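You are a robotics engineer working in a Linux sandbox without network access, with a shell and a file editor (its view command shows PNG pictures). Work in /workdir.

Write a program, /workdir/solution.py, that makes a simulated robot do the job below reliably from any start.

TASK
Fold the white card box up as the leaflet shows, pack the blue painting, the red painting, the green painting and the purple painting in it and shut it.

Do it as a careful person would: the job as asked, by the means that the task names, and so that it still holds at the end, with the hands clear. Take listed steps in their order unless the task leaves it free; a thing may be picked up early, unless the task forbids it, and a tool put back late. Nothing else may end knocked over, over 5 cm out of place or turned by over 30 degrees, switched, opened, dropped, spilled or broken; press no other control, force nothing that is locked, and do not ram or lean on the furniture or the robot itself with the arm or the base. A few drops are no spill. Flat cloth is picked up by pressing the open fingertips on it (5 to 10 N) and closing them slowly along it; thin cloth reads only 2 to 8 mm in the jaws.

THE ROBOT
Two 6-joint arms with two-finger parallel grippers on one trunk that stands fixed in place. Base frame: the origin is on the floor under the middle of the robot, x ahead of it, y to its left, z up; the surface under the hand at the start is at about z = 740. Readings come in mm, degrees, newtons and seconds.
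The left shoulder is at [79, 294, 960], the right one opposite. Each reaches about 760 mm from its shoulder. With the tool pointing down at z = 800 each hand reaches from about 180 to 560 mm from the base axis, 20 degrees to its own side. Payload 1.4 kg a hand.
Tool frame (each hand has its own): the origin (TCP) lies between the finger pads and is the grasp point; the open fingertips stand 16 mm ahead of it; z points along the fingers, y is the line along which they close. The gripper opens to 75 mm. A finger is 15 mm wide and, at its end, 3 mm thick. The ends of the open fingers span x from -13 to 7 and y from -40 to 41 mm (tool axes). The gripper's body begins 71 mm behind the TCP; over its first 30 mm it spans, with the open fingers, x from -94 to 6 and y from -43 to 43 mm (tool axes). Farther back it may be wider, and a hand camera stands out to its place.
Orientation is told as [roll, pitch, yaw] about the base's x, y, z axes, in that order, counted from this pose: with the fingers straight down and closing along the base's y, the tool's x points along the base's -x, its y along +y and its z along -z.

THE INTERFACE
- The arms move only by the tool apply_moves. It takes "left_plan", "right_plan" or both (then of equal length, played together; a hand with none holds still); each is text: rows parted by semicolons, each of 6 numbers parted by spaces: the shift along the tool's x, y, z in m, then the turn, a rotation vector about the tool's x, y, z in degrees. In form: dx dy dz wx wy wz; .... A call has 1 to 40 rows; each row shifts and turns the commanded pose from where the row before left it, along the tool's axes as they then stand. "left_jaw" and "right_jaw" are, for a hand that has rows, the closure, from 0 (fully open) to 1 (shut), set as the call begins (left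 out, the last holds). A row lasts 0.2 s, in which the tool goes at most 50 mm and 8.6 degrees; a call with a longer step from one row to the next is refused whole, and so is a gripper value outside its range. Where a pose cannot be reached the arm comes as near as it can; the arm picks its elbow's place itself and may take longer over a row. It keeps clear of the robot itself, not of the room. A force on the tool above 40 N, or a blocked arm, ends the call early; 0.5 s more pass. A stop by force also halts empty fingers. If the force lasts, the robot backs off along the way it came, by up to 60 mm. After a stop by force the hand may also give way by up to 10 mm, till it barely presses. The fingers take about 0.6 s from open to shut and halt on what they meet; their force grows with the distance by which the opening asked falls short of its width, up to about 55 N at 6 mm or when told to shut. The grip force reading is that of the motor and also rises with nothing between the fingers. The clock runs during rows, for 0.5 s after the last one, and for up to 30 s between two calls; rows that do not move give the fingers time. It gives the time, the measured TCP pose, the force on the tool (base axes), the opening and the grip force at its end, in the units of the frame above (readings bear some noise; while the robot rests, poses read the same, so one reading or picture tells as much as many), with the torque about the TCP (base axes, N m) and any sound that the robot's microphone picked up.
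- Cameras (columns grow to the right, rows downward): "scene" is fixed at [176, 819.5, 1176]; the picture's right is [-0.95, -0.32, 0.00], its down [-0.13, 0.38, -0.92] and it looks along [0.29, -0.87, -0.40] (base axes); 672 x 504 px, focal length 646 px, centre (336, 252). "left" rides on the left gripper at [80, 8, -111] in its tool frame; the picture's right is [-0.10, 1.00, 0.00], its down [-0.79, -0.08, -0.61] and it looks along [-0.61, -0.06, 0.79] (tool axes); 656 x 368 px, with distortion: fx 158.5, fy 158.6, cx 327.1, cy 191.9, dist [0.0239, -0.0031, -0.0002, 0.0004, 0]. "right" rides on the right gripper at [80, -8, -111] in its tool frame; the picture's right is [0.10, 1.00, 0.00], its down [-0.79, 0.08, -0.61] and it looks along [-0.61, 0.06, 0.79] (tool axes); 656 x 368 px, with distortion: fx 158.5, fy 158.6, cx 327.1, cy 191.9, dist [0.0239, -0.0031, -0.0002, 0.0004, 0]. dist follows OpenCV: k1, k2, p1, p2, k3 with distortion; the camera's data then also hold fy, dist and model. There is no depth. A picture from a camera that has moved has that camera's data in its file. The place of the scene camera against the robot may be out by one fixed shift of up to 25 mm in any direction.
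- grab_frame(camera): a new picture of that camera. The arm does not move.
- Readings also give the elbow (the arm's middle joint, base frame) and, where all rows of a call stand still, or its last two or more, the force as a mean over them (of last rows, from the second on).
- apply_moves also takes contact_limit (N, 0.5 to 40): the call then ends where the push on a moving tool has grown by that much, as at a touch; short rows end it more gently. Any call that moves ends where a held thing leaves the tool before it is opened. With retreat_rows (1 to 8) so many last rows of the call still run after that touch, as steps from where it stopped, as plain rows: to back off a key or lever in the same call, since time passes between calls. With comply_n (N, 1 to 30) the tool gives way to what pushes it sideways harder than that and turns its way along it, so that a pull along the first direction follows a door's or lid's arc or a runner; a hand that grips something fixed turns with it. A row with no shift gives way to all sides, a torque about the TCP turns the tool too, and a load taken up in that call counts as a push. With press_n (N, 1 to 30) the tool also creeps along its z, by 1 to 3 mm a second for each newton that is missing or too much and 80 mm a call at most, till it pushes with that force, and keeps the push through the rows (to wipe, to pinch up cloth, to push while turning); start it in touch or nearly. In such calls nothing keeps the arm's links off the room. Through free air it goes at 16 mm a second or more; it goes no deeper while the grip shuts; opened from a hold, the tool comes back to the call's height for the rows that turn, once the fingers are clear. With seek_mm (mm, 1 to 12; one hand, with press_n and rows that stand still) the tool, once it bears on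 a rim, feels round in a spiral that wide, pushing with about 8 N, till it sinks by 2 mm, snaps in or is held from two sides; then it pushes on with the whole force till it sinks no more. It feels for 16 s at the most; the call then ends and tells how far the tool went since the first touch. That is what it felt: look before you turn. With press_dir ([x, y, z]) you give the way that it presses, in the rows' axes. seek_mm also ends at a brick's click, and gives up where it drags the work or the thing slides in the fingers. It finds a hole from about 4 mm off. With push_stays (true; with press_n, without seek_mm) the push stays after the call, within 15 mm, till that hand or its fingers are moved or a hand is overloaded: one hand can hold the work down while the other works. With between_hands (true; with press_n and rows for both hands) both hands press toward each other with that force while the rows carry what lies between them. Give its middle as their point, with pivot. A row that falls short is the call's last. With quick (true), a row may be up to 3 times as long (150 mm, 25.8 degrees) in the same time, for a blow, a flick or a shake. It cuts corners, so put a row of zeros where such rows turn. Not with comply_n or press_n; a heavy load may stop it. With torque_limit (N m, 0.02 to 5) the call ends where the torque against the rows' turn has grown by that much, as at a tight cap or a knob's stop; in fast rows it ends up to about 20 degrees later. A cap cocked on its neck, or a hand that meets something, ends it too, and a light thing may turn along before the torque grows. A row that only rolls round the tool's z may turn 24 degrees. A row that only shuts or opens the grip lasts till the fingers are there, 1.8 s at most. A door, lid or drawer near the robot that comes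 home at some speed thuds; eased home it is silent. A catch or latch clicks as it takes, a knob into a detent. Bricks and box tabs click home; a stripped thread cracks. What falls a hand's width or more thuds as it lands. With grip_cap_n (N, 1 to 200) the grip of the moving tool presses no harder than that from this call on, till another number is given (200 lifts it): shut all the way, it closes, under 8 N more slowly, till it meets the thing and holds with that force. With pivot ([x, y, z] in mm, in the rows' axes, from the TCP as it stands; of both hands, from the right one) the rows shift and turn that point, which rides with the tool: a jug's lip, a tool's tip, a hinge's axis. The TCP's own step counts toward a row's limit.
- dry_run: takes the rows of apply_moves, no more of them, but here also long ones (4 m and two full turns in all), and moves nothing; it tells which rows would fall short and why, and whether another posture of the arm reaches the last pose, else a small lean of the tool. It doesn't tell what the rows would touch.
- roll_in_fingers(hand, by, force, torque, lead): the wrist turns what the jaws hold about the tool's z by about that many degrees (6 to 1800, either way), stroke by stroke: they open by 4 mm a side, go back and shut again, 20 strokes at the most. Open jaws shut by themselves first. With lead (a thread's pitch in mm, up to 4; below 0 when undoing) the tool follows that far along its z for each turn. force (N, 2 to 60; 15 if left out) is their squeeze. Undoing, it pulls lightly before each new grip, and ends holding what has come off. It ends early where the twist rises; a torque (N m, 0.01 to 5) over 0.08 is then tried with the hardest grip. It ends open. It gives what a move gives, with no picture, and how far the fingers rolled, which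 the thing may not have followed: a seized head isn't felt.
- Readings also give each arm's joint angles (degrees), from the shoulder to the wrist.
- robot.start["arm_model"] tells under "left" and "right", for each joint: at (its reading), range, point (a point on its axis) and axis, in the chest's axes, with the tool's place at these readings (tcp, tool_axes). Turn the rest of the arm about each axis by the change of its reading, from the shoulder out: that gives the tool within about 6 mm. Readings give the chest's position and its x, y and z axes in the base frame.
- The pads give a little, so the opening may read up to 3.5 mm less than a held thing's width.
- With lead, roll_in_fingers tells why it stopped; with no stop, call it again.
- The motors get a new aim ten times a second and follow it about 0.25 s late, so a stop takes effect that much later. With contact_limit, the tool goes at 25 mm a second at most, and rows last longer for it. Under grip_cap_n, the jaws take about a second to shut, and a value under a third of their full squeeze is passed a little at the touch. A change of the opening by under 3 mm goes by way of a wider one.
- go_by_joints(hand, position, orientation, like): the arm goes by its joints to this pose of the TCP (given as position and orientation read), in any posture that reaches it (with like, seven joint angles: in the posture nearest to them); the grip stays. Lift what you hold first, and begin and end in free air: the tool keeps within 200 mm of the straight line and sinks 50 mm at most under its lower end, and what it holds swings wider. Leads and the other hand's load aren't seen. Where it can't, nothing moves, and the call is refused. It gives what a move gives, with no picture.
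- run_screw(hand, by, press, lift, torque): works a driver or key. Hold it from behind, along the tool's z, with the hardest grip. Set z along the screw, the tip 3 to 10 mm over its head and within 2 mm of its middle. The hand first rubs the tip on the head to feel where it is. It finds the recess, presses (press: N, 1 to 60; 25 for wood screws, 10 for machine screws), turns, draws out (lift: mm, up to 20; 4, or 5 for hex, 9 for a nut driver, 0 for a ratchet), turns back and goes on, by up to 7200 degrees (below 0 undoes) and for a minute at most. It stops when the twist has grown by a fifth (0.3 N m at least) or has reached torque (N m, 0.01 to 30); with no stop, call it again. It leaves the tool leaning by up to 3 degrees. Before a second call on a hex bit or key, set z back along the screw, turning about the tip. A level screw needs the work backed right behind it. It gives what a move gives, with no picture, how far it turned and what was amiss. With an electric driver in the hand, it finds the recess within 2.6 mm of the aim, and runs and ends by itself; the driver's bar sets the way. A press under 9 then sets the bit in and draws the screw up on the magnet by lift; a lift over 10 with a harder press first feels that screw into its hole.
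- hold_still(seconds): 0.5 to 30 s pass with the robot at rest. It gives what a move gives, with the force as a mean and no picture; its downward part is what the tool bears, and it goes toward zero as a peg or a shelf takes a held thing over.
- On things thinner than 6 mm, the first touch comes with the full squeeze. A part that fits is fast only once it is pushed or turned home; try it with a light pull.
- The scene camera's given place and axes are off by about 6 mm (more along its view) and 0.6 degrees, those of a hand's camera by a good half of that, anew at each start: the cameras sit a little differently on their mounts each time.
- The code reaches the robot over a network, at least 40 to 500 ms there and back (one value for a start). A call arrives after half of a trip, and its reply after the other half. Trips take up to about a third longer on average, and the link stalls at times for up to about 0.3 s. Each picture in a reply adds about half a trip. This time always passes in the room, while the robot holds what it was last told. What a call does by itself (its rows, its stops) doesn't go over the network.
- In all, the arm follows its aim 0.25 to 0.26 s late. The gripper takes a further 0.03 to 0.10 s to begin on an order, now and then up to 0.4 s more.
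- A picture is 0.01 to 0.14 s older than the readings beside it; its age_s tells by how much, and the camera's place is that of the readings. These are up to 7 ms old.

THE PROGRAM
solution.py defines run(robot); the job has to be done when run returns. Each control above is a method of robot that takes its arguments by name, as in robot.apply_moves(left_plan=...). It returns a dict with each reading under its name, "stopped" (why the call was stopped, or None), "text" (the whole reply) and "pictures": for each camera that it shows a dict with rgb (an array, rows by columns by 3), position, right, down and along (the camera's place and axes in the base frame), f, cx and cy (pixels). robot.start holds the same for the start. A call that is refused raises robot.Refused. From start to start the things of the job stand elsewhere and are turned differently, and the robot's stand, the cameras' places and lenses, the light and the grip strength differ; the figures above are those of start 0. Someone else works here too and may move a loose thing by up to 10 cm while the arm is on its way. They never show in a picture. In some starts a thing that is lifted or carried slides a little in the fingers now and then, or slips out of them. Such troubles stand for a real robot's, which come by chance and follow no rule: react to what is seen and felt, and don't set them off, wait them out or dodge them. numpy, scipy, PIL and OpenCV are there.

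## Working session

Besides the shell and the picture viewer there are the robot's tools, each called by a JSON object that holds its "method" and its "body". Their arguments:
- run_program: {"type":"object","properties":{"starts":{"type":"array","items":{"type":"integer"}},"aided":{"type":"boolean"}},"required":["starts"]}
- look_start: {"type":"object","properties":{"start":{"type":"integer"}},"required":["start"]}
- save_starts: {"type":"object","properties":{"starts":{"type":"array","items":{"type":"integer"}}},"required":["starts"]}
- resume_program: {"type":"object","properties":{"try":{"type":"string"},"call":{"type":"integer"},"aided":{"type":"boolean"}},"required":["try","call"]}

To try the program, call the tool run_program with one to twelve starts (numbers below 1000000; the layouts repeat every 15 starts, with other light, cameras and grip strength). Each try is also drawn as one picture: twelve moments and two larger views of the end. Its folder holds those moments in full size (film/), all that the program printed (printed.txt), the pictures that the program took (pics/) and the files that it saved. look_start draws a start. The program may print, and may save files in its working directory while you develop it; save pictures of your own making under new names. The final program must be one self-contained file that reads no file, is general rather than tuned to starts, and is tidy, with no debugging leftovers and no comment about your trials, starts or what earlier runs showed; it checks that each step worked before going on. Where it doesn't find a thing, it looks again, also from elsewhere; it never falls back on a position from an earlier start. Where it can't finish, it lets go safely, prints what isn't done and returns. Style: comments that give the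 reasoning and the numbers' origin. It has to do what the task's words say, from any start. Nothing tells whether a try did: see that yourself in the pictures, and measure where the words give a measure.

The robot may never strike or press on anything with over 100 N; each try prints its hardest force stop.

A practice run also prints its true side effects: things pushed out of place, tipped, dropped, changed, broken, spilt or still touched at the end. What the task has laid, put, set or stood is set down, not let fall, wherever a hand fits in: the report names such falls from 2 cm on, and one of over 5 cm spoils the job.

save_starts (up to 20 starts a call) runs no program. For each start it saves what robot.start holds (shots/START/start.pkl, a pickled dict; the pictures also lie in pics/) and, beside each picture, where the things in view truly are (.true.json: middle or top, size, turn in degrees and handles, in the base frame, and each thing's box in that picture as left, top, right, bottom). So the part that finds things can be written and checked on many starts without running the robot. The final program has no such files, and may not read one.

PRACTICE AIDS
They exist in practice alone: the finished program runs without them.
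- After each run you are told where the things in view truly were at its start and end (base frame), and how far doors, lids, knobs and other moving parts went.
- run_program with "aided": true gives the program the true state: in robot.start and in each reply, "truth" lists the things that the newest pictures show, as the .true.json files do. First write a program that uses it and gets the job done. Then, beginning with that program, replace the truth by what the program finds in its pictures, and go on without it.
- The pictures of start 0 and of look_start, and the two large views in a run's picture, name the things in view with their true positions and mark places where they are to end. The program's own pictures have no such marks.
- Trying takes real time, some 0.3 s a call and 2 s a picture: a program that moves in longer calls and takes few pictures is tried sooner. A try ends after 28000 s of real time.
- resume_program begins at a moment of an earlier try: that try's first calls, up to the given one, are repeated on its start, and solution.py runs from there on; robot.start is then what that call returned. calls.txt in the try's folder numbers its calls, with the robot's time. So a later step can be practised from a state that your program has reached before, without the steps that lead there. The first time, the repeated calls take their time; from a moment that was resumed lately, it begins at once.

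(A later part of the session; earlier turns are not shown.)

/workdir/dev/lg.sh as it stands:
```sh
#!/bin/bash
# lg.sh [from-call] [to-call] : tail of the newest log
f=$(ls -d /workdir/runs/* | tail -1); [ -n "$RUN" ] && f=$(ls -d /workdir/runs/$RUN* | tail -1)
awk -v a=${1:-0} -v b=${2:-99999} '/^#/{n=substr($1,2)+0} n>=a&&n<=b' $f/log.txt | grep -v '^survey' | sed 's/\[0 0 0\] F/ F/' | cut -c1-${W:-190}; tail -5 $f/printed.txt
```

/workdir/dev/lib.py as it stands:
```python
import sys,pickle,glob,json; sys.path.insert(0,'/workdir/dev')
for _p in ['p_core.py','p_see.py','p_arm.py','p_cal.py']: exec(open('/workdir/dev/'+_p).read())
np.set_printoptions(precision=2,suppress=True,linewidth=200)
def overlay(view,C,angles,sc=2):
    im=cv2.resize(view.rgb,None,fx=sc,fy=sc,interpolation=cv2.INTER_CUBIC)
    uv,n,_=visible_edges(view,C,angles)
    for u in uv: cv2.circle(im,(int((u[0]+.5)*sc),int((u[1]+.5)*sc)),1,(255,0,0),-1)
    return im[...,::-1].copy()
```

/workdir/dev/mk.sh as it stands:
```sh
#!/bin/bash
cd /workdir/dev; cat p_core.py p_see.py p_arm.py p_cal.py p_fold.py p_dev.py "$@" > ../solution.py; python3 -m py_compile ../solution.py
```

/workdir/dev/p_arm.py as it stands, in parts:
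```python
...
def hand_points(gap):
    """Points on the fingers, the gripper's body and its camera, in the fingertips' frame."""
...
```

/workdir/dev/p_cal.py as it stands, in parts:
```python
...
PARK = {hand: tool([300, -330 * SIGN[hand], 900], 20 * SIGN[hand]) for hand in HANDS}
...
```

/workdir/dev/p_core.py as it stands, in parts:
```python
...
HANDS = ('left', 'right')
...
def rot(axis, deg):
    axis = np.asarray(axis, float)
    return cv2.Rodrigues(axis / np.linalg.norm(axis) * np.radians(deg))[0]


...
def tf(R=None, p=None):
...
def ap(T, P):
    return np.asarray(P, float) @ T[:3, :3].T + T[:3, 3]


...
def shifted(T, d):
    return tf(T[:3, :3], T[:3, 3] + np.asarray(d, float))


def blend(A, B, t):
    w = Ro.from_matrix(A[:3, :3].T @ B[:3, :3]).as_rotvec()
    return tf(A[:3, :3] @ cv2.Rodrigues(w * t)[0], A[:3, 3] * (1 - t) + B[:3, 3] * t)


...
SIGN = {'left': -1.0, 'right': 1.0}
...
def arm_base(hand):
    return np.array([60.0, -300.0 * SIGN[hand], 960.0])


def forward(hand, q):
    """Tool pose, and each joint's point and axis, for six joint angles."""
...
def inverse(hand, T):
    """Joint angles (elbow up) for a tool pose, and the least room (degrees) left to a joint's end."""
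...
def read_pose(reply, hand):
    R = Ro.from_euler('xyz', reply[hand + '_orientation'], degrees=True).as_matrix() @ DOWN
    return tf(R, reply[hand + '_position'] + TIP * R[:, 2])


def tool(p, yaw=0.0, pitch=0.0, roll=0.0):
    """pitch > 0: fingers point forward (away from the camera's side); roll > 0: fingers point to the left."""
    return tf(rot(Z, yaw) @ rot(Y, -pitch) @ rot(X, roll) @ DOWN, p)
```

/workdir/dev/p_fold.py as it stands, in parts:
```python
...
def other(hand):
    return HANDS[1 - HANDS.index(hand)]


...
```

{"method": "resume_program", "body": {"try": "025_start13", "call": 161, "aided": true}}

```text
start 13: the program crashed; ended at 315 s after 13 calls; force stops 0; side effects: art box is still touched; picture: runs/027_start13/film.png
truly, at the start (base frame, mm): white card box middle [405.0, -11.0, 741.0], turned -105.0 degrees; blue painting middle [413.0, 195.0, 748.0], turned -118.0 degrees; white card box inside top [407.0, -11.0, 743.0], turned -105.0 degrees; red painting middle [397.0, -276.0, 748.0], turned 41.0 degrees; green painting middle [638.0, 208.0, 748.0], turned 61.0 degrees; purple painting middle [588.0, -276.0, 748.0], turned 140.0 degrees; white card box left front ear middle [345.0, 122.0, 741.0], turned to -0.0 degrees (shut 90.0, open 0.0); white card box wall top middle [294.0, 19.0, 741.0], turned to -0.0 degrees (shut 90.0, open 0.0); white card box inner wall middle [270.0, 25.0, 741.0], turned to 0.0 degrees (shut 90.0, open 0.0); white card box front wall middle [318.0, 12.0, 741.0], turned to -0.0 degrees (shut 90.0, open 0.0); white card box left side middle [435.0, 98.0, 741.0], turned to 0.0 degrees (shut 90.0, open 0.0); white card box right front ear middle [287.0, -96.0, 741.0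], turned to -0.0 degrees (shut 90.0, open 0.0); white card box right side middle [376.0, -120.0, 741.0], turned to 0.0 degrees (shut 90.0, open 0.0); white card box left back ear middle [522.0, 75.0, 741.0], turned to 0.0 degrees (shut 90.0, open 0.0); white card box right back ear middle [463.0, -143.0, 741.0], turned to 0.0 degrees (shut 90.0, open 0.0); white card box back wall middle [493.0, -34.0, 741.0], turned to -0.0 degrees (shut 90.0, open 0.0)
truly, at the end (base frame, mm): white card box middle [445.0, -10.0, 741.0], turned -141.0 degrees; blue painting middle [332.0, 406.0, 748.0], turned 179.0 degrees; white card box inside top [446.0, -11.0, 743.0], turned -141.0 degrees; red painting middle [327.0, -411.0, 748.0], turned -1.0 degrees; green painting middle [444.0, 405.0, 748.0], turned 179.0 degrees; purple painting middle [434.0, -412.0, 748.0], turned 179.0 degrees; white card box left side middle [519.0, 50.0, 763.0], turned to 81.1 degrees (shut 90.0, open 0.0); white card box right front ear middle [313.0, 2.0, 763.0], turned to -1.0 degrees (shut 90.0, open 0.0); white card box left back ear middle [576.0, -19.0, 762.0], turned to -2.2 degrees (shut 90.0, open 0.0); white card box back wall middle [503.0, -80.0, 741.0], turned to 0.1 degrees (shut 90.0, open 0.0); white card box wall top middle [372.0, 80.0, 742.0], turned to -0.0 degrees (shut 90.0, open 0.0); white card box right side middle [372.0, -70.0, 763.0], turned to 81.1 degrees (shut 90.0, open 0.0); white card box front wall middle [388.0, 60.0, 742.0], turned to 0.3 degrees (shut 90.0, open 0.0); white card box left front ear middle [461.0, 123.0, 763.0], turned to -2.3 degrees (shut 90.0, open 0.0); white card box inner wall middle [356.0, 99.0, 742.0], turned to -0.0 degrees (shut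 90.0, open 0.0); white card box left lid wing middle [638.0, -83.0, 742.0], turned to 1.2 degrees (shut 90.0, open 0.0)
truly, parts that move: white card box left front ear turns from 90 (shut) to 0 (open) degrees: -0 at the start, -2.3 to -0 on the way, -2.3 at the end; white card box wall top turns from 90 (shut) to 0 (open) degrees: -0 at the start, -0 to -0 on the way, -0 at the end; white card box inner wall turns from 90 (shut) to 0 (open) degrees: 0 at the start, 0 to 0 on the way, -0 at the end; white card box front wall turns from 90 (shut) to 0 (open) degrees: -0 at the start, -0 to 0.3 on the way, 0.3 at the end; white card box left side turns from 90 (shut) to 0 (open) degrees: 0 at the start, 0 to 81.2 on the way, 81.1 at the end; white card box right front ear turns from 90 (shut) to 0 (open) degrees: -0 at the start, -1 to -0 on the way, -1 at the end; white card box right side turns from 90 (shut) to 0 (open) degrees: 0 at the start, 0 to 86.6 on the way, 81.1 at the end; white card box left back ear turns from 90 (shut) to 0 (open) degrees: 0 at the start, -2.2 to 0 on the way, -2.2 at the end
Traceback (most recent call last):
  File "solution.py", line 1098, in run
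    DEV['tag']=n+side; job.tuck(n+side); upd(job,**{n+side:90})
                       ~~~~~~~~^^^^^^^^
  File "solution.py", line 881, in tuck
    self.begin(s, shifted(turned(first), 45 * Z), (-145, -way * 35, CARD), -24, force=18)
    ~~~~~~~~~~^^^^^^^^^^^^^^^^^^^^^^^^^^^^^^^^^^^^^^^^^^^^^^^^^^^^^^^^^^^^^^^^^^^^^^^^^^^
  File "solution.py", line 798, in begin
    self.rig.move({hand: [h.at(spot, holder_lean, -2 * Z), h.at(spot, holder_lean, -force * Z)]}, mm=3)
    ~~~~~~~~~~~~~^^^^^^^^^^^^^^^^^^^^^^^^^^^^^^^^^^^^^^^^^^^^^^^^^^^^^^^^^^^^^^^^^^^^^^^^^^^^^^^^^^^^^^
  File "solution.py", line 572, in move
    self.play({h: plan + plan[-1:] * rest for h, plan in plans.items()}, jaws, **options)
    ~~~~~~~~~^^^^^^^^^^^^^^^^^^^^^^^^^^^^^^^^^^^^^^^^^^^^^^^^^^^^^^^^^^^^^^^^^^^^^^^^^^^^
  File "solution.py", line 1071, in play
    return _play(self, plans, jaws, **o)
  File "solution.py", line 551, in play
    raise Trouble('an arm was stopped on its way')
<run_path>.Trouble: an arm was stopped on its way
```

```bash
cd /workdir/dev; ./lg.sh | cut -c1-170
```

```text
#162 look scene earL=-2.3 sideL?=81.2 earR?=-1.0 sideR?=81.1 heelL?=-2.2 heelR?=-1.0 wingL?=1.2 wingR?=1.4 box(406 -11 741 y-105 t0)
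#166 carryR r[94 -2 17] e[0 -2 -3] F[-1 1 2] w2 sideR=86.6 box(406 -13 741 y-105 t0)
#167 carryR r[63 -19 17] e[0 -2 -2] F[-1 1 0] w2 box(445 -10 742 y-141 t0)
#168 carryR r[63 -18 18] e[0 -1 -1] F[-1 1 -1] w30 sideR=81.2
 TEXT #174 ['left hand out of reach, approached as far as the arm can: row 4 (row 4: the arm would meet the other arm; short by 13.0 mm and 2.0 degrees)']
  File "solution.py", line 1071, in play
    return _play(self, plans, jaws, **o)
  File "solution.py", line 551, in play
    raise Trouble('an arm was stopped on its way')
<run_path>.Trouble: an arm was stopped on its way
```

```bash
cd /workdir/dev; cat > /tmp/q.py <<'E'
import sys; sys.path.insert(0,'/workdir/dev')
from lib import *
run=glob.glob('/workdir/runs/%03d_*'%int(sys.argv[1]))[0]
for c in sys.argv[2:]:
    d=pickle.load(open(run+'/st/%s.pkl'%c,'rb'))
    for key in ('q','told'):
        Q={h:d['arms'][h]['q'] if key=='q' else inverse(h,d['arms'][h]['told'])[0] for h in HANDS}
        H=[hand_points(d['arms'][h]['width']) for h in HANDS]
        C=[ap(forward(h,Q[h])[0],p) for h,p in zip(HANDS,H)]
        L=[np.vstack([np.linspace(P[i], P[i + 1], n) for i, n in ((1, 8), (2, 12), (3, 3))]) for P in (forward(h,Q[h])[1] for h in HANDS)]
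        D=cdist(*C); i,j=np.unravel_index(D.argmin(),D.shape)
        print(c,key,Q['left'].round(),Q['right'].round(),'hands %.0f'%D.min(),H[0][i].round(),H[1][j].round(),'links %.0f'%cdist(*L).min(),'hl %.0f %.0f'%(cdist(C[0],L[1]).min(),cdist(C[1],L[0]).min()))
E
python3 /tmp/q.py 27 173 174; python3 - <<'E'
import cv2,glob
f=sorted(glob.glob('/workdir/runs/027_start13/film/*.png'))[-1]
cv2.imwrite('/tmp/a.png',cv2.imread(f))
E
```

```text
173 q [ 26.  69.  50.  43.  59. -12.] [ 52.  31. 100.  44.  75. -79.] hands 111 [ 105.  -28. -108.] [  6. -28. -32.] links 165 hl 214 131
173 told [ 26.  70.  49.  44.  58. -12.] [ 52.  32. 100.  43.  74. -79.] hands 112 [ 105.  -28. -108.] [  6. -30. -40.] links 165 hl 215 131
174 q [ 26.  70.  48.  44.  59. -12.] [ 52.  31. 100.  44.  75. -79.] hands 113 [ 105.  -28. -108.] [  6. -28. -32.] links 165 hl 218 130
174 told [ 26.  78.  53.  47.  68. -15.] [ 52.  32. 100.  43.  74. -79.] hands 130 [  82.  -28. -108.] [  6. -18.   0.] links 162 hl 238 111
```

View /tmp/a.png

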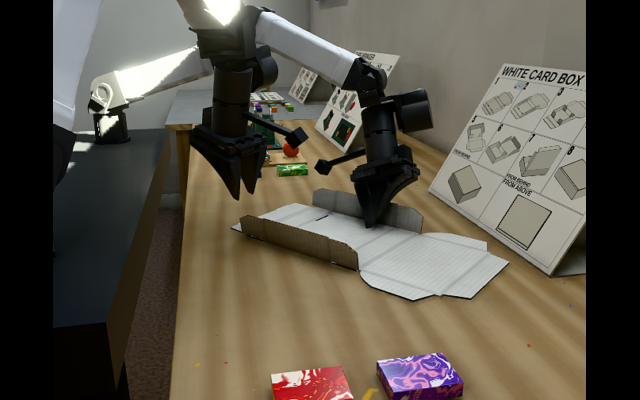

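```bash
cd /workdir/dev; cat > e22.py <<'E'

def run(robot):
    rng=np.random.default_rng(1); here={h:read_pose(robot.start,h) for h in HANDS}; out=[]
    txt=lambda P:';'.join('%.6f %.6f %.6f %.4f %.4f %.4f'%(*d/1000,*w) for d,w in map(row,P,P[1:]))
    def rnd(h,y):
        p=np.array([rng.uniform(270,540),y,rng.uniform(720,850)]); hd=np.degrees(np.arctan2(*(p-arm_base(h))[1::-1]))
        return tool(p,hd+rng.uniform(-105,105),rng.uniform(-15,25),rng.uniform(-28,28))
    while len(out)<330:
        trunk=len(out)>=260
        a=HANDS[rng.integers(2)]; b=other(a)
        A=rnd(a,-SIGN[a]*rng.uniform(-60,160)); E=rnd(b,A[1,3]+rng.uniform(-60,60))
        if trunk:
            A=PARK[a]; E=rnd(b,-SIGN[b]*rng.uniform(-100,220)); E[0,3]=rng.uniform(140,200); d=np.array([170,0,0.])
        else: d=np.array([rng.uniform(-90,40),-SIGN[b]*270,0])
        P=[shifted(E,d*(1-t)) for t in np.linspace(0,1,36)]
        ok=[inverse(b,T)[1]>2 for T in P]; n=ok.index(False) if False in ok else 36
        if inverse(a,A)[1]<3 or n<(20 if trunk else 30): continue
        P=P[:n]; mid={a:blend(here[a],A,.5),b:blend(here[b],P[0],.5)}
        try: r=robot.dry_run(**{a+'_plan':txt([here[a],mid[a]]+[A]*n),b+'_plan':txt([here[b],mid[b]]+P)})
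        except robot.Refused as e: r={'text':'REFUSED '+str(e)}
        out.append((a,A,b,P,r['text']))
    pickle.dump(out,open('probe.pkl','wb'))
E
./mk.sh e22.py
```

```text
(no output)
```

{"method": "run_program", "body": {"starts": [13], "aided": true}}

```text
start 13: the program ran to its end; ended at 38 s after 330 calls; force stops 0; side effects: none; picture: runs/028_start13/film.png
truly, at the start (base frame, mm): white card box middle [405.0, -11.0, 741.0], turned -105.0 degrees; blue painting middle [413.0, 195.0, 748.0], turned -118.0 degrees; white card box inside top [407.0, -11.0, 743.0], turned -105.0 degrees; red painting middle [397.0, -276.0, 748.0], turned 41.0 degrees; green painting middle [638.0, 208.0, 748.0], turned 61.0 degrees; purple painting middle [588.0, -276.0, 748.0], turned 140.0 degrees; white card box left front ear middle [345.0, 122.0, 741.0], turned to -0.0 degrees (shut 90.0, open 0.0); white card box wall top middle [294.0, 19.0, 741.0], turned to -0.0 degrees (shut 90.0, open 0.0); white card box inner wall middle [270.0, 25.0, 741.0], turned to 0.0 degrees (shut 90.0, open 0.0); white card box front wall middle [318.0, 12.0, 741.0], turned to -0.0 degrees (shut 90.0, open 0.0); white card box left side middle [435.0, 98.0, 741.0], turned to 0.0 degrees (shut 90.0, open 0.0); white card box right front ear middle [287.0, -96.0, 741.0], turned to -0.0 degrees (shut 90.0, open 0.0); white card box right side middle [376.0, -120.0, 741.0], turned to 0.0 degrees (shut 90.0, open 0.0); white card box left back ear middle [522.0, 75.0, 741.0], turned to 0.0 degrees (shut 90.0, open 0.0); white card box right back ear middle [463.0, -143.0, 741.0], turned to 0.0 degrees (shut 90.0, open 0.0); white card box back wall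 middle [493.0, -34.0, 741.0], turned to -0.0 degrees (shut 90.0, open 0.0)
truly, at the end (base frame, mm): white card box middle [405.0, -11.0, 741.0], turned -105.0 degrees; blue painting middle [413.0, 195.0, 748.0], turned -118.0 degrees; white card box inside top [407.0, -11.0, 743.0], turned -105.0 degrees; red painting middle [397.0, -276.0, 748.0], turned 41.0 degrees; green painting middle [638.0, 208.0, 748.0], turned 61.0 degrees; purple painting middle [588.0, -276.0, 748.0], turned 140.0 degrees; white card box left front ear middle [345.0, 122.0, 741.0], turned to -0.0 degrees (shut 90.0, open 0.0); white card box wall top middle [294.0, 19.0, 741.0], turned to -0.0 degrees (shut 90.0, open 0.0); white card box inner wall middle [270.0, 25.0, 741.0], turned to 0.0 degrees (shut 90.0, open 0.0); white card box front wall middle [318.0, 12.0, 741.0], turned to -0.0 degrees (shut 90.0, open 0.0); white card box left side middle [435.0, 98.0, 741.0], turned to 0.0 degrees (shut 90.0, open 0.0); white card box right front ear middle [287.0, -96.0, 741.0], turned to -0.0 degrees (shut 90.0, open 0.0); white card box right side middle [376.0, -120.0, 741.0], turned to 0.0 degrees (shut 90.0, open 0.0); white card box left back ear middle [522.0, 75.0, 741.0], turned to 0.0 degrees (shut 90.0, open 0.0); white card box right back ear middle [463.0, -143.0, 741.0], turned to 0.0 degrees (shut 90.0, open 0.0); white card box back wall middle [493.0, -34.0, 741.0], turned to -0.0 degrees (shut 90.0, open 0.0)
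truly, parts that move: white card box left front ear turns from 90 (shut) to 0 (open) degrees: -0 at the start, -0 to -0 on the way, -0 at the end; white card box wall top turns from 90 (shut) to 0 (open) degrees: -0 at the start, -0 to -0 on the way, -0 at the end; white card box inner wall turns from 90 (shut) to 0 (open) degrees: 0 at the start, 0 to 0 on the way, 0 at the end; white card box front wall turns from 90 (shut) to 0 (open) degrees: -0 at the start, -0 to -0 on the way, -0 at the end; white card box left side turns from 90 (shut) to 0 (open) degrees: 0 at the start, 0 to 0 on the way, 0 at the end; white card box right front ear turns from 90 (shut) to 0 (open) degrees: -0 at the start, -0 to -0 on the way, -0 at the end; white card box right side turns from 90 (shut) to 0 (open) degrees: 0 at the start, 0 to 0 on the way, 0 at the end; white card box left back ear turns from 90 (shut) to 0 (open) degrees: 0 at the start, 0 to 0 on the way, 0 at the end
```

```bash
cd /workdir; python3 - <<'E'
import pickle,glob
o=pickle.load(open(glob.glob('runs/028*/probe.pkl')[0],'rb'))
for k in (0,1,2,3,270,271): print(k,o[k][0],len(o[k][3]),o[k][4][:500].replace('\n',' | '))
E
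```

```text
0 left 33 right hand would fall short: row 21, 22, 23, 24, 25, 26, 27, 28, 29, 30, 31, 32, 33, 34 (row 21: the arm would meet the other arm; short by 11.0 mm and 0.0 degrees; no clear posture reaches the last pose from here; it does with the tool turned by [29.0, 7.0, 5.0] degrees about the base axes)
1 left 36 every row is in reach
2 left 36 right hand would fall short: row 29, 30, 31, 32, 33, 34, 35, 36, 37 (row 29: the arm would meet the other arm; short by 7.0 mm and 0.0 degrees; another posture of the arm reaches the last pose)
3 right 36 left hand would fall short: row 21, 22, 23, 24, 25, 26, 27, 28, 29, 30, 31, 32, 33, 34, 35, 36, 37 (row 21: the arm would meet the other arm; short by 4.0 mm and 0.0 degrees; another posture of the arm reaches the last pose)
270 right 36 left hand would fall short: row 15, 16, 17, 18, 19, 20, 21, 22, 23, 24, 25, 26, 27, 28, 29, 30, 31, 32, 33, 34, 35, 36, 37 (row 15: the arm would meet the robot's body; short by 4.0 mm and 0.0 degrees; no clear posture reaches the last pose from here)
271 left 36 right hand would fall short: row 34, 35, 36, 37 (row 34: the arm would meet the robot's body; short by 6.0 mm and 0.0 degrees; no clear posture reaches the last pose from here)
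```

```bash
cd /workdir/dev; cat > fitcol.py <<'E'
from lib import *
import re
o=pickle.load(open(glob.glob('/workdir/runs/028*/probe.pkl')[0],'rb'))
arm,trunk,free=[],[],[]
for a,A,b,P,t in o:
    m=re.search(r'\(row (\d+): the arm would meet the (other arm|robot.s body); short by ([\d.]+)',t)
    if m and t.count('would fall short')==1 and t.startswith(b) and int(m[1])>3:
        k=int(m[1])-2; step=np.linalg.norm(P[1][:3,3]-P[0][:3,3]); f=np.clip(float(m[3])/step,0,1.5)
        T=shifted(P[k],(P[k-1][:3,3]-P[k][:3,3])*f)
        (arm if m[2]=='other arm' else trunk).append({a:inverse(a,A)[0],b:inverse(b,T)[0],'b':b})
    elif t.startswith('every'): free.append({a:inverse(a,A)[0],b:inverse(b,P[-1])[0],'b':b})
print(len(arm),len(trunk),len(free))
def fr(h,q):
    T,P,A=forward(h,q); return T,P,A[4]*-SIGN[h]
def spheres(F,x):
    T,P,up=F
    segs=[(P[1],P[2],8,x[0]),(P[2],P[3],12,x[1]),(P[3],P[4],4,x[2]),(P[4],P[4]+up*x[3],4,x[4]),(P[4],ap(T,[-44,0,-x[5]]),5,x[6]),
      (ap(T,[x[7],0,-x[8]]),ap(T,[x[9],0,-x[10]]),4,x[11]),(ap(T,[x[12],0,-x[13]]),ap(T,[x[12],0,-x[13]]),1,x[14]),(ap(T,[0,0,-x[15]]),ap(T,[-20,0,-60]),3,x[16])]
    return np.vstack([np.linspace(a,b,n) for a,b,n,r in segs]),np.concatenate([[r]*n for a,b,n,r in segs]),np.concatenate([[i]*s[2] for i,s in enumerate(segs)])
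FA=[[fr(h,s[h]) for h in HANDS] for s in arm]; FF=[[fr(h,s[h]) for h in HANDS] for s in free]
def gap(F,x,who=False):
    (a,ra,ia),(b,rb,ib)=spheres(F[0],x),spheres(F[1],x); D=cdist(a,b)-ra[:,None]-rb
    if who: i,j=np.unravel_index(D.argmin(),D.shape); return tuple(sorted((int(ia[i]),int(ib[j]))))
    return D.min()
x0=np.array([45,45,45,60,45,110,45,-60,100,-25,100,50,80,126,30,15,20.])
res=lambda x:np.r_[[gap(F,x) for F in FA],[min(0,gap(F,x)) for F in FF[::2]],(x-x0)*0.03]
f=least_squares(res,x0,loss='soft_l1',f_scale=3,max_nfev=25,diff_step=0.02); x=f.x; print(x.round())
r=np.array([gap(F,x) for F in FA]); print(np.percentile(r,[0,5,25,50,75,95,100]).round(),'free',np.sort([gap(F,x) for F in FF])[:5].round())
import collections; print(collections.Counter(gap(F,x,1) for F in FA))
for s in trunk:
    c,r_,i=spheres(fr(s['b'],s[s['b']]),x); k=np.where(i>1,c[:,0]-r_+np.maximum(0,abs(c[:,1])-100)*.5,999).argmin(); print(i[k],c[k].round(),round(c[k,0]-r_[k]),end=' ; ')
for run,c in ((27,174),(26,171)):
    d=pickle.load(open(glob.glob('/workdir/runs/%03d_*'%run)[0]+'/st/%s.pkl'%c,'rb'))['arms']
    for key in 'q','told': print(run,key,gap([fr(h,d[h]['q'] if key=='q' else inverse(h,d[h]['told'])[0]) for h in HANDS],x))
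E
time python3 fitcol.py
```

```text
189 65 54
[ 52.  34.  46.  57.  43. 111.  23.  -5.  81. -57. 102.  42. 110. 124.  -1.  70.  11.]
[-36. -17.  -6.  -0.   8.  26.  37.] free [-24. -18. -16. -13.  -4.]
Counter({(3, 5): 52, (2, 3): 51, (3, 3): 28, (5, 5): 16, (1, 3): 13, (3, 6): 9, (5, 6): 7, (1, 2): 5, (2, 5): 4, (2, 6): 3, (0, 2): 1})
5 [238.  48. 880.] 196 ; 5 [228. 111. 817.] 186 ; 2 [ 166.  192. 1001.] 120 ; 6 [  94. -225.  914.] 94 ; 6 [166.  39. 863.] 167 ; 6 [ 159. -183.  831.] 160 ; 6 [108. -35. 908.] 109 ; 2 [ 212.  152. 1066.] 166 ; 6 [ 93. 238. 938.] 94 ; 6 [108. -15. 870.] 108 ; 6 [162.  36. 862.] 163 ; 2 [ 185. -157. 1095.] 139 ; 2 [ 189. -172. 1097.] 143 ; 6 [ 158. -246.  839.] 159 ; 6 [120. 150. 948.] 121 ; 5 [ 242. -129.  833.] 200 ; 6 [177.  85. 885.] 178 ; 6 [163.  41. 815.] 164 ; 6 [ 87.  76. 869.] 88 ; 2 [234. -64. 974.] 188 ; 6 [160. 198. 832.] 161 ; 5 [221. -74. 916.] 179 ; 5 [226. 109. 813.] 184 ; 6 [147. 114. 903.] 148 ; 2 [ 199.  168. 1093.] 153 ; 6 [161. -74. 862.] 162 ; 5 [190. -82. 923.] 148 ; 2 [ 227. -139. 1014.] 181 ; 2 [ 192. -122. 1018.] 146 ; 2 [ 174. -193. 1031.] 128 ; 6 [157. -74. 877.] 158 ; 6 [128.   8. 871.] 129 ; 6 [ 167. -115.  822.] 168 ; 5 [ 210. -178.  907.] 168 ; 6 [ 96. 138. 880.] 97 ; 6 [144. -93. 862.] 145 ; 6 [180. -86. 889.] 181 ; 6 [145.  81. 861.] 146 ; 2 [ 194.   50. 1041.] 148 ; 6 [ 68.  34. 882.] 69 ; 2 [ 217.   16. 1024.] 171 ; 6 [ 73. -73. 861.] 74 ; 6 [147.  -8. 854.] 148 ; 6 [ 73.   6. 892.] 74 ; 5 [218.  86. 892.] 176 ; 5 [ 224. -207.  801.] 182 ; 6 [170.  77. 967.] 171 ; 5 [236.  71. 861.] 194 ; 6 [ 75.  56. 870.] 75 ; 2 [ 190. -159. 1018.] 145 ; 6 [116. 134. 865.] 117 ; 2 [186.  -6. 976.] 140 ; 5 [232. -49. 837.] 190 ; 6 [160. -61. 840.] 161 ; 5 [233.  86. 854.] 191 ; 6 [155. -61. 930.] 156 ; 6 [141.  27. 918.]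 142 ; 5 [ 235. -183.  835.] 193 ; 2 [ 153.  103. 1079.] 107 ; 6 [ 89.  35. 906.] 90 ; 6 [164.  13. 795.] 165 ; 6 [ 56. -48. 914.] 57 ; 5 [204. 119. 943.] 162 ; 5 [223.  62. 922.] 181 ; 6 [153. 156. 852.] 154 ; 27 q 31.555748308139293
27 told 30.608071121236684
26 q 7.85471463847945
26 told 7.263729883511189
real	0m11.449s
user	0m11.458s
sys	0m0.064s
```

```bash
cd /workdir/dev; sed '/^def spheres/,$d' fitcol.py > /tmp/f0.py; cat /tmp/f0.py - > fit2.py <<'E'
import matplotlib
E
cat /tmp/f0.py - > fit2.py <<'E'
rows=[]
for s in trunk:
    h=s['b']; T,P,up=fr(h,s[h]); m=np.array([1,-SIGN[h],1])
    rows.append(np.r_[T[:3,3]*m,P[4]*m,P[3]*m,P[2]*m,ap(T,[80,0,-126])*m,s[h][5]])
rows=np.array(rows); np.set_printoptions(precision=0)
for r in rows[np.argsort(rows[:,4])][::2]: print(r[0:3],'W',r[3:6],'J4',r[6:9],'E',r[9:12],'cam',r[12:15])
E
python3 fit2.py
```

```text
189 65 54
[285. -67. 732.] W [ 291. -135.  906.] J4 [ 296. -146.  979.] E [ 184.   66. 1058.] cam [187. -72. 844.]
[265.  -7. 767.] W [247. -74. 941.] J4 [ 253.  -86. 1014.] E [ 155.  109. 1140.] cam [316.  36. 901.]
[196. -83. 807.] W [258. -67. 983.] J4 [ 253.  -57. 1056.] E [ 146.  141. 1170.] cam [162.   7. 922.]
[248. -21. 792.] W [198. -60. 968.] J4 [ 194.  -50. 1041.] E [ 119.  146. 1181.] cam [166.  50. 894.]
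[213.  -2. 752.] W [255. -54. 927.] J4 [ 260.  -63. 1000.] E [ 160.  118. 1146.] cam [193.  60. 887.]
[198. -27. 763.] W [210. -50. 948.] J4 [ 213.  -56. 1022.] E [ 132.  132. 1168.] cam [101. -67. 869.]
[283. -71. 778.] W [229. -40. 955.] J4 [ 217.  -16. 1024.] E [ 131.  158. 1185.] cam [317.  32. 881.]
[205. -87. 783.] W [231. -40. 962.] J4 [ 219.  -16. 1031.] E [ 130.  162. 1187.] cam [132.   0. 879.]
[200. -38. 810.] W [262. -33. 986.] J4 [ 263.  -35. 1060.] E [ 148.  156. 1178.] cam [282.  59. 888.]
[204. -55. 783.] W [259. -25. 960.] J4 [ 250.  -10. 1032.] E [ 144.  162. 1183.] cam [176.  52. 884.]
[272.   7. 736.] W [194. -13. 905.] J4 [186.   6. 976.] E [ 126.  145. 1178.] cam [243. 101. 849.]
[232.  -4. 748.] W [274.   7. 930.] J4 [ 268.   16. 1003.] E [ 160.  163. 1177.] cam [170.  65. 865.]
[200.  44. 808.] W [287.  22. 972.] J4 [ 297.    9. 1045.] E [ 163.  173. 1182.] cam [249. 138. 913.]
[195. 120. 819.] W [190.  46. 991.] J4 [ 202.   24. 1061.] E [ 109.  205. 1209.] cam [ 94.  41. 895.]
[204. 119. 740.] W [268.  69. 909.] J4 [279.  57. 981.] E [ 173.  174. 1178.] cam [220. 191. 870.]
[227. 114. 732.] W [236.  73. 915.] J4 [235.  75. 988.] E [ 146.  189. 1195.] cam [192. 188. 857.]
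[231. 111. 836.] W [ 162.   84. 1008.] J4 [ 153.  103. 1079.] E [  65.  290. 1224.] cam [137. 187. 923.]
[231.  85. 782.] W [217.  89. 968.] J4 [ 215.   91. 1042.] E [ 107.  237. 1217.] cam [147.  12. 881.]
[296.  91. 784.] W [207. 101. 948.] J4 [ 192.  122. 1018.] E [ 102.  244. 1219.] cam [319. 168. 910.]
[209.  77. 812.] W [243. 128. 989.] J4 [ 244.  126. 1063.] E [ 101.  261. 1221.] cam [188.  11. 945.]
[223. 172. 726.] W [286. 143. 900.] J4 [308. 127. 969.] E [ 196.  205. 1180.] cam [322. 241. 814.]
[247. 200. 772.] W [199. 150. 945.] J4 [ 190.  159. 1018.] E [  90.  267. 1223.] cam [199. 275. 892.]
[258.  55. 728.] W [276. 152. 887.] J4 [258. 164. 958.] E [ 181.  217. 1192.] cam [185.  55. 858.]
[252. 170. 725.] W [274. 155. 910.] J4 [268. 158. 984.] E [ 164.  229. 1202.] cam [181. 228. 843.]
[303. 177. 749.] W [279. 159. 934.] J4 [ 266.  166. 1007.] E [ 143.  246. 1212.] cam [192. 125. 835.]
[215. 208. 838.] W [ 205.  162. 1019.] J4 [ 199.  168. 1093.] E [  41.  318. 1220.] cam [136. 260. 954.]
[209. 164. 845.] W [ 206.  166. 1032.] J4 [ 193.  178. 1104.] E [  26.  331. 1216.] cam [117. 223. 947.]
[291. 164. 803.] W [199. 171. 965.] J4 [ 174.  193. 1031.] E [  54.  305. 1223.] cam [283. 264. 913.]
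[205. 154. 724.] W [273. 189. 895.] J4 [286. 182. 968.] E [ 187.  234. 1194.] cam [181.  96. 860.]
[207. 205. 776.] W [225. 198. 962.] J4 [ 224.  199. 1036.] E [  80.  287. 1224.] cam [122. 151. 887.]
[194. 218. 783.] W [276. 204. 951.] J4 [ 299.  194. 1020.] E [ 149.  260. 1212.] cam [170. 133. 904.]
[225. 148. 763.] W [269. 206. 935.] J4 [ 260.  210. 1009.] E [ 131.  268. 1218.] cam [178. 259. 850.]
[219. 163. 816.] W [226. 274. 967.] J4 [ 209.  276. 1039.] E [  36.  304. 1220.] cam [142. 170. 944.]
```

```bash
cd /workdir/dev; sed -i 's/default_rng(1)/default_rng(2)/; s/len(out)<330/len(out)<1000/; s/trunk=len(out)>=260/trunk=len(out)>=920/; s/rng.uniform(-90,40),-SIGN\[b\]\*270/rng.uniform(-160,60),-SIGN[b]*250/; s/A\[1,3\]+rng.uniform(-60,60)/A[1,3]+SIGN[b]*rng.uniform(-30,110)/' e22.py; ./mk.sh e22.py
```

```text
(no output)
```

{"method": "run_program", "body": {"starts": [13], "aided": true}}

```text
start 13: the program ran to its end; ended at 113 s after 1000 calls; force stops 0; side effects: none; picture: runs/029_start13/film.png
truly, at the start (base frame, mm): white card box middle [405.0, -11.0, 741.0], turned -105.0 degrees; blue painting middle [413.0, 195.0, 748.0], turned -118.0 degrees; white card box inside top [407.0, -11.0, 743.0], turned -105.0 degrees; red painting middle [397.0, -276.0, 748.0], turned 41.0 degrees; green painting middle [638.0, 208.0, 748.0], turned 61.0 degrees; purple painting middle [588.0, -276.0, 748.0], turned 140.0 degrees; white card box left front ear middle [345.0, 122.0, 741.0], turned to -0.0 degrees (shut 90.0, open 0.0); white card box wall top middle [294.0, 19.0, 741.0], turned to -0.0 degrees (shut 90.0, open 0.0); white card box inner wall middle [270.0, 25.0, 741.0], turned to 0.0 degrees (shut 90.0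, open 0.0); white card box front wall middle [318.0, 12.0, 741.0], turned to -0.0 degrees (shut 90.0, open 0.0); white card box left side middle [435.0, 98.0, 741.0], turned to 0.0 degrees (shut 90.0, open 0.0); white card box right front ear middle [287.0, -96.0, 741.0], turned to -0.0 degrees (shut 90.0, open 0.0); white card box right side middle [376.0, -120.0, 741.0], turned to 0.0 degrees (shut 90.0, open 0.0); white card box left back ear middle [522.0, 75.0, 741.0], turned to 0.0 degrees (shut 90.0, open 0.0); white card box right back ear middle [463.0, -143.0, 741.0], turned to 0.0 degrees (shut 90.0, open 0.0); white card box back wall middle [493.0, -34.0, 741.0], turned to -0.0 degrees (shut 90.0, open 0.0)
truly, at the end (base frame, mm): white card box middle [405.0, -11.0, 741.0], turned -105.0 degrees; blue painting middle [413.0, 195.0, 748.0], turned -118.0 degrees; white card box inside top [407.0, -11.0, 743.0], turned -105.0 degrees; red painting middle [397.0, -276.0, 748.0], turned 41.0 degrees; green painting middle [638.0, 208.0, 748.0], turned 61.0 degrees; purple painting middle [588.0, -276.0, 748.0], turned 140.0 degrees; white card box left front ear middle [345.0, 122.0, 741.0], turned to -0.0 degrees (shut 90.0, open 0.0); white card box wall top middle [294.0, 19.0, 741.0], turned to -0.0 degrees (shut 90.0, open 0.0); white card box inner wall middle [270.0, 25.0, 741.0], turned to 0.0 degrees (shut 90.0, open 0.0); white card box front wall middle [318.0, 12.0, 741.0], turned to -0.0 degrees (shut 90.0, open 0.0); white card box left side middle [435.0, 98.0, 741.0], turned to 0.0 degrees (shut 90.0, open 0.0); white card box right front ear middle [287.0, -96.0, 741.0], turned to -0.0 degrees (shut 90.0, open 0.0); white card box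 right side middle [376.0, -120.0, 741.0], turned to 0.0 degrees (shut 90.0, open 0.0); white card box left back ear middle [522.0, 75.0, 741.0], turned to 0.0 degrees (shut 90.0, open 0.0); white card box right back ear middle [463.0, -143.0, 741.0], turned to 0.0 degrees (shut 90.0, open 0.0); white card box back wall middle [493.0, -34.0, 741.0], turned to -0.0 degrees (shut 90.0, open 0.0)
truly, parts that move: white card box left front ear turns from 90 (shut) to 0 (open) degrees: -0 at the start, -0 to -0 on the way, -0 at the end; white card box wall top turns from 90 (shut) to 0 (open) degrees: -0 at the start, -0 to -0 on the way, -0 at the end; white card box inner wall turns from 90 (shut) to 0 (open) degrees: 0 at the start, 0 to 0 on the way, 0 at the end; white card box front wall turns from 90 (shut) to 0 (open) degrees: -0 at the start, -0 to -0 on the way, -0 at the end; white card box left side turns from 90 (shut) to 0 (open) degrees: 0 at the start, 0 to 0 on the way, 0 at the end; white card box right front ear turns from 90 (shut) to 0 (open) degrees: -0 at the start, -0 to -0 on the way, -0 at the end; white card box right side turns from 90 (shut) to 0 (open) degrees: 0 at the start, 0 to 0 on the way, 0 at the end; white card box left back ear turns from 90 (shut) to 0 (open) degrees: 0 at the start, 0 to 0 on the way, 0 at the end
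```

```bash
cd /workdir/dev; cat > fitcol.py <<'E'
from lib import *
import re
o=sum((pickle.load(open(f,'rb')) for f in glob.glob('/workdir/runs/02[89]*/probe.pkl')),[])
arm,trunk,free=[],[],[]
for a,A,b,P,t in o:
    m=re.search(r'\(row (\d+): the arm would meet the (other arm|robot.s body); short by ([\d.]+)',t)
    if m and t.count('would fall short')==1 and t.startswith(b) and int(m[1])>3:
        k=int(m[1])-2; step=np.linalg.norm(P[1][:3,3]-P[0][:3,3]); f=0.5
        T=shifted(P[k],(P[k-1][:3,3]-P[k][:3,3])*f)
        (arm if m[2]=='other arm' else trunk).append({a:inverse(a,A)[0],b:inverse(b,T)[0],'b':b})
    elif t.startswith('every'): free.append({a:inverse(a,A)[0],b:inverse(b,P[-1])[0],'b':b})
print(len(arm),len(trunk),len(free))
def fr(h,q):
    s=SIGN[h]; T,P,A=forward(h,q); R2=rot(Z,s*q[0])@rot(Y,q[1]); R3=R2@rot(Y,q[2]-90); R4=R3@rot(Y,q[3]); R5=R4@rot(Z,-s*(q[4]-90))
    return np.array([tf(R2,P[1]),tf(R3,P[2]),tf(R4,P[3]),tf(R5,P[4]),T])
S0=[(0,0,0,264,55),(0,0,0,200,45),(1,50,0,60,45),(1,100,0,60,45),(1,150,0,60,45),(1,200,0,60,45),(1,245,0,60,50),(2,30,20,20,40),(2,30,-20,20,40),(2,74,0,40,48),(2,74,0,70,48),(3,0,0,0,45),(3,40,0,44,48),(3,0,0,44,40),
    (4,-44,0,-135,50),(4,-44,20,-100,45),(4,-44,-20,-100,45),(4,-80,20,-90,35),(4,-80,-20,-90,35),(4,-10,20,-85,35),(4,-10,-20,-85,35),(4,-5,25,-25,25),(4,-5,-25,-25,25),(4,80,0,-126,40),(4,35,0,-135,25)]
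S0=np.array(S0,float); L=S0[:,0].astype(int)
def pack(D): return np.array([[fr(h,s[h]) for h in HANDS] for s in D])[:,:,L]
FA,FF=pack(arm),pack(free)
def gap(F,x,soft=1e-3):
    c=np.einsum('nhkij,kj->nhki',F[...,:3,:3],x[:,:3])+F[...,:3,3]; d=c[:,0,:,None]-c[:,1,None]; n=np.linalg.norm(d,axis=-1); D=n-x[:,3][:,None]-x[:,3]
    m=D.min((1,2)); w=np.exp(-(D-m[:,None,None])/soft); w/=w.sum((1,2))[:,None,None]; u=d/n[...,None]*w[...,None]
    J=np.zeros((len(F),len(x),4)); J[...,:3]=np.einsum('nki,nkij->nkj',u.sum(2),F[:,0,:,:3,:3])-np.einsum('nki,nkij->nkj',u.sum(1),F[:,1,:,:3,:3]); J[...,3]=-w.sum(2)-w.sum(1)
    return m,J.reshape(len(F),-1)
if __name__=='__main__':
  best=None; rng=np.random.default_rng(0)
  for rep in range(6):
    x=S0[:,1:]+rng.normal(0,6*(rep>0),(len(S0),4))
    for it in range(70):
        soft=max(0.5,10*0.93**it); r,J=gap(FA,x,soft); r2,J2=gap(FF,x,soft); k=r2<0; r=np.r_[r,r2[k]]; J=np.vstack([J,J2[k]])
        w=1/np.sqrt(1+(r/4)**2); x=x-0.7*np.linalg.solve(J.T@(J*w[:,None])+0.3*np.eye(x.size),J.T@(w*r)+0.02*(x-S0[:,1:]).ravel()).reshape(x.shape)
    r=gap(FA,x)[0]; print(np.percentile(r,[0,2,10,50,90,98,100]).round())
    if best is None or np.abs(r).mean()<best[0]: best=(np.abs(r).mean(),x)
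  x=best[1]; print(np.c_[L,x].round().astype(int).tolist()); np.save('/workdir/dev/spheres.npy',np.c_[L,x])
  for run,c in ((27,174),(26,171)):
    d=pickle.load(open(glob.glob('/workdir/runs/%03d_*'%run)[0]+'/st/%s.pkl'%c,'rb'))['arms']
    for key in 'q','told': print(run,key,gap(pack([{h:d[h]['q'] if key=='q' else inverse(h,d[h]['told'])[0] for h in HANDS}]),x)[0])
E
time python3 fitcol.py
```

```text
766 145 165
[-14.  -7.  -4.   0.   5.   9.  22.]
[-14.  -7.  -4.  -0.   5.  10.  23.]
[-12.  -7.  -4.  -0.   5.  10.  21.]
[-10.  -7.  -4.  -0.   5.   9.  23.]
[-13.  -7.  -4.   0.   5.  10.  18.]
[-11.  -7.  -4.  -0.   5.  10.  21.]
[[0, -5, 1, 264, 49], [0, 2, -3, 204, 52], [1, 16, 0, 60, 80], [1, 121, -16, 67, 20], [1, 147, 4, 43, 23], [1, 229, 0, 63, 45], [1, 252, -1, 62, 45], [2, 25, 1, -5, 39], [2, 18, 1, 10, 43], [2, 84, 2, 46, 24], [2, 55, 1, 71, 30], [3, -10, 1, 5, 29], [3, 11, 0, 74, 26], [3, -2, 0, 71, 30], [4, -45, -1, -164, 29], [4, -47, 59, -82, 6], [4, -82, -56, -72, 13], [4, -90, 55, -77, 8], [4, -90, -21, -85, 7], [4, 7, 56, -70, 6], [4, -3, -60, -83, 8], [4, -34, 46, -15, 13], [4, -9, -24, 21, 6], [4, 96, 1, -139, 6], [4, 43, 2, -140, 4]]
27 q [18.83]
27 told [-3.49]
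26 q [5.86]
26 told [0.84]
real	0m14.931s
user	0m26.776s
sys	0m2.243s
```

```bash
cd /workdir/dev; cat > /tmp/t.py <<'E'
import sys; sys.path.insert(0,'/workdir/dev')
from fitcol import *
import fitcol
S=[(0,0,0,264,50),(0,0,0,204,52),(1,16,0,60,80),(1,120,0,60,28),(1,175,0,60,30),(1,229,0,62,45),(1,252,0,62,45),(2,22,0,0,42),(2,84,0,46,25),(2,55,0,71,30),(3,-10,0,5,29),(3,5,0,72,30),(4,-45,0,-164,30),(4,96,0,-139,7),(4,43,0,-140,5)]
S+=[(4,x,s*y,z,r) for s in(1,-1) for x,y,z,r in((3,58,-76,7),(-45,58,-80,7),(-88,56,-76,9),(-20,44,-15,10))]
S=np.array(S,float); fitcol.L=S[:,0].astype(int); x=S[:,1:]
r=gap(pack(arm),x)[0]; print(np.percentile(r,[0,2,10,50,90,98,100]).round())
F=pack(trunk); c=np.einsum('nhkij,kj->nhki',F[...,:3,:3],x[:,:3])+F[...,:3,3]; c=np.array([c[i,HANDS.index(s['b'])] for i,s in enumerate(trunk)])[:,2:]; R=x[2:,3]
def box(c,hi): 
    d=np.abs(c*[0,1,0])+c*[1,0,1]-hi; return np.linalg.norm(np.maximum(d,0),axis=-1)+np.minimum(d.max(-1),0)
g=lambda p:np.minimum(box(c,p[:3]),box(c,[p[3],p[4],2000]))-R
f=least_squares(lambda p:g(p).min(1),[170,300,850,70,150],loss='soft_l1',f_scale=4); print(f.x.round(),np.percentile(f.fun,[0,2,10,50,90,98,100]).round())
E
python3 /tmp/t.py
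```

```text
766 145 165
[-12.  -8.  -5.  -0.   6.  11.  25.]
[161. 249. 871.  37. 165.] [-11. -10.  -5.  -0.  11.  20.  24.]
```

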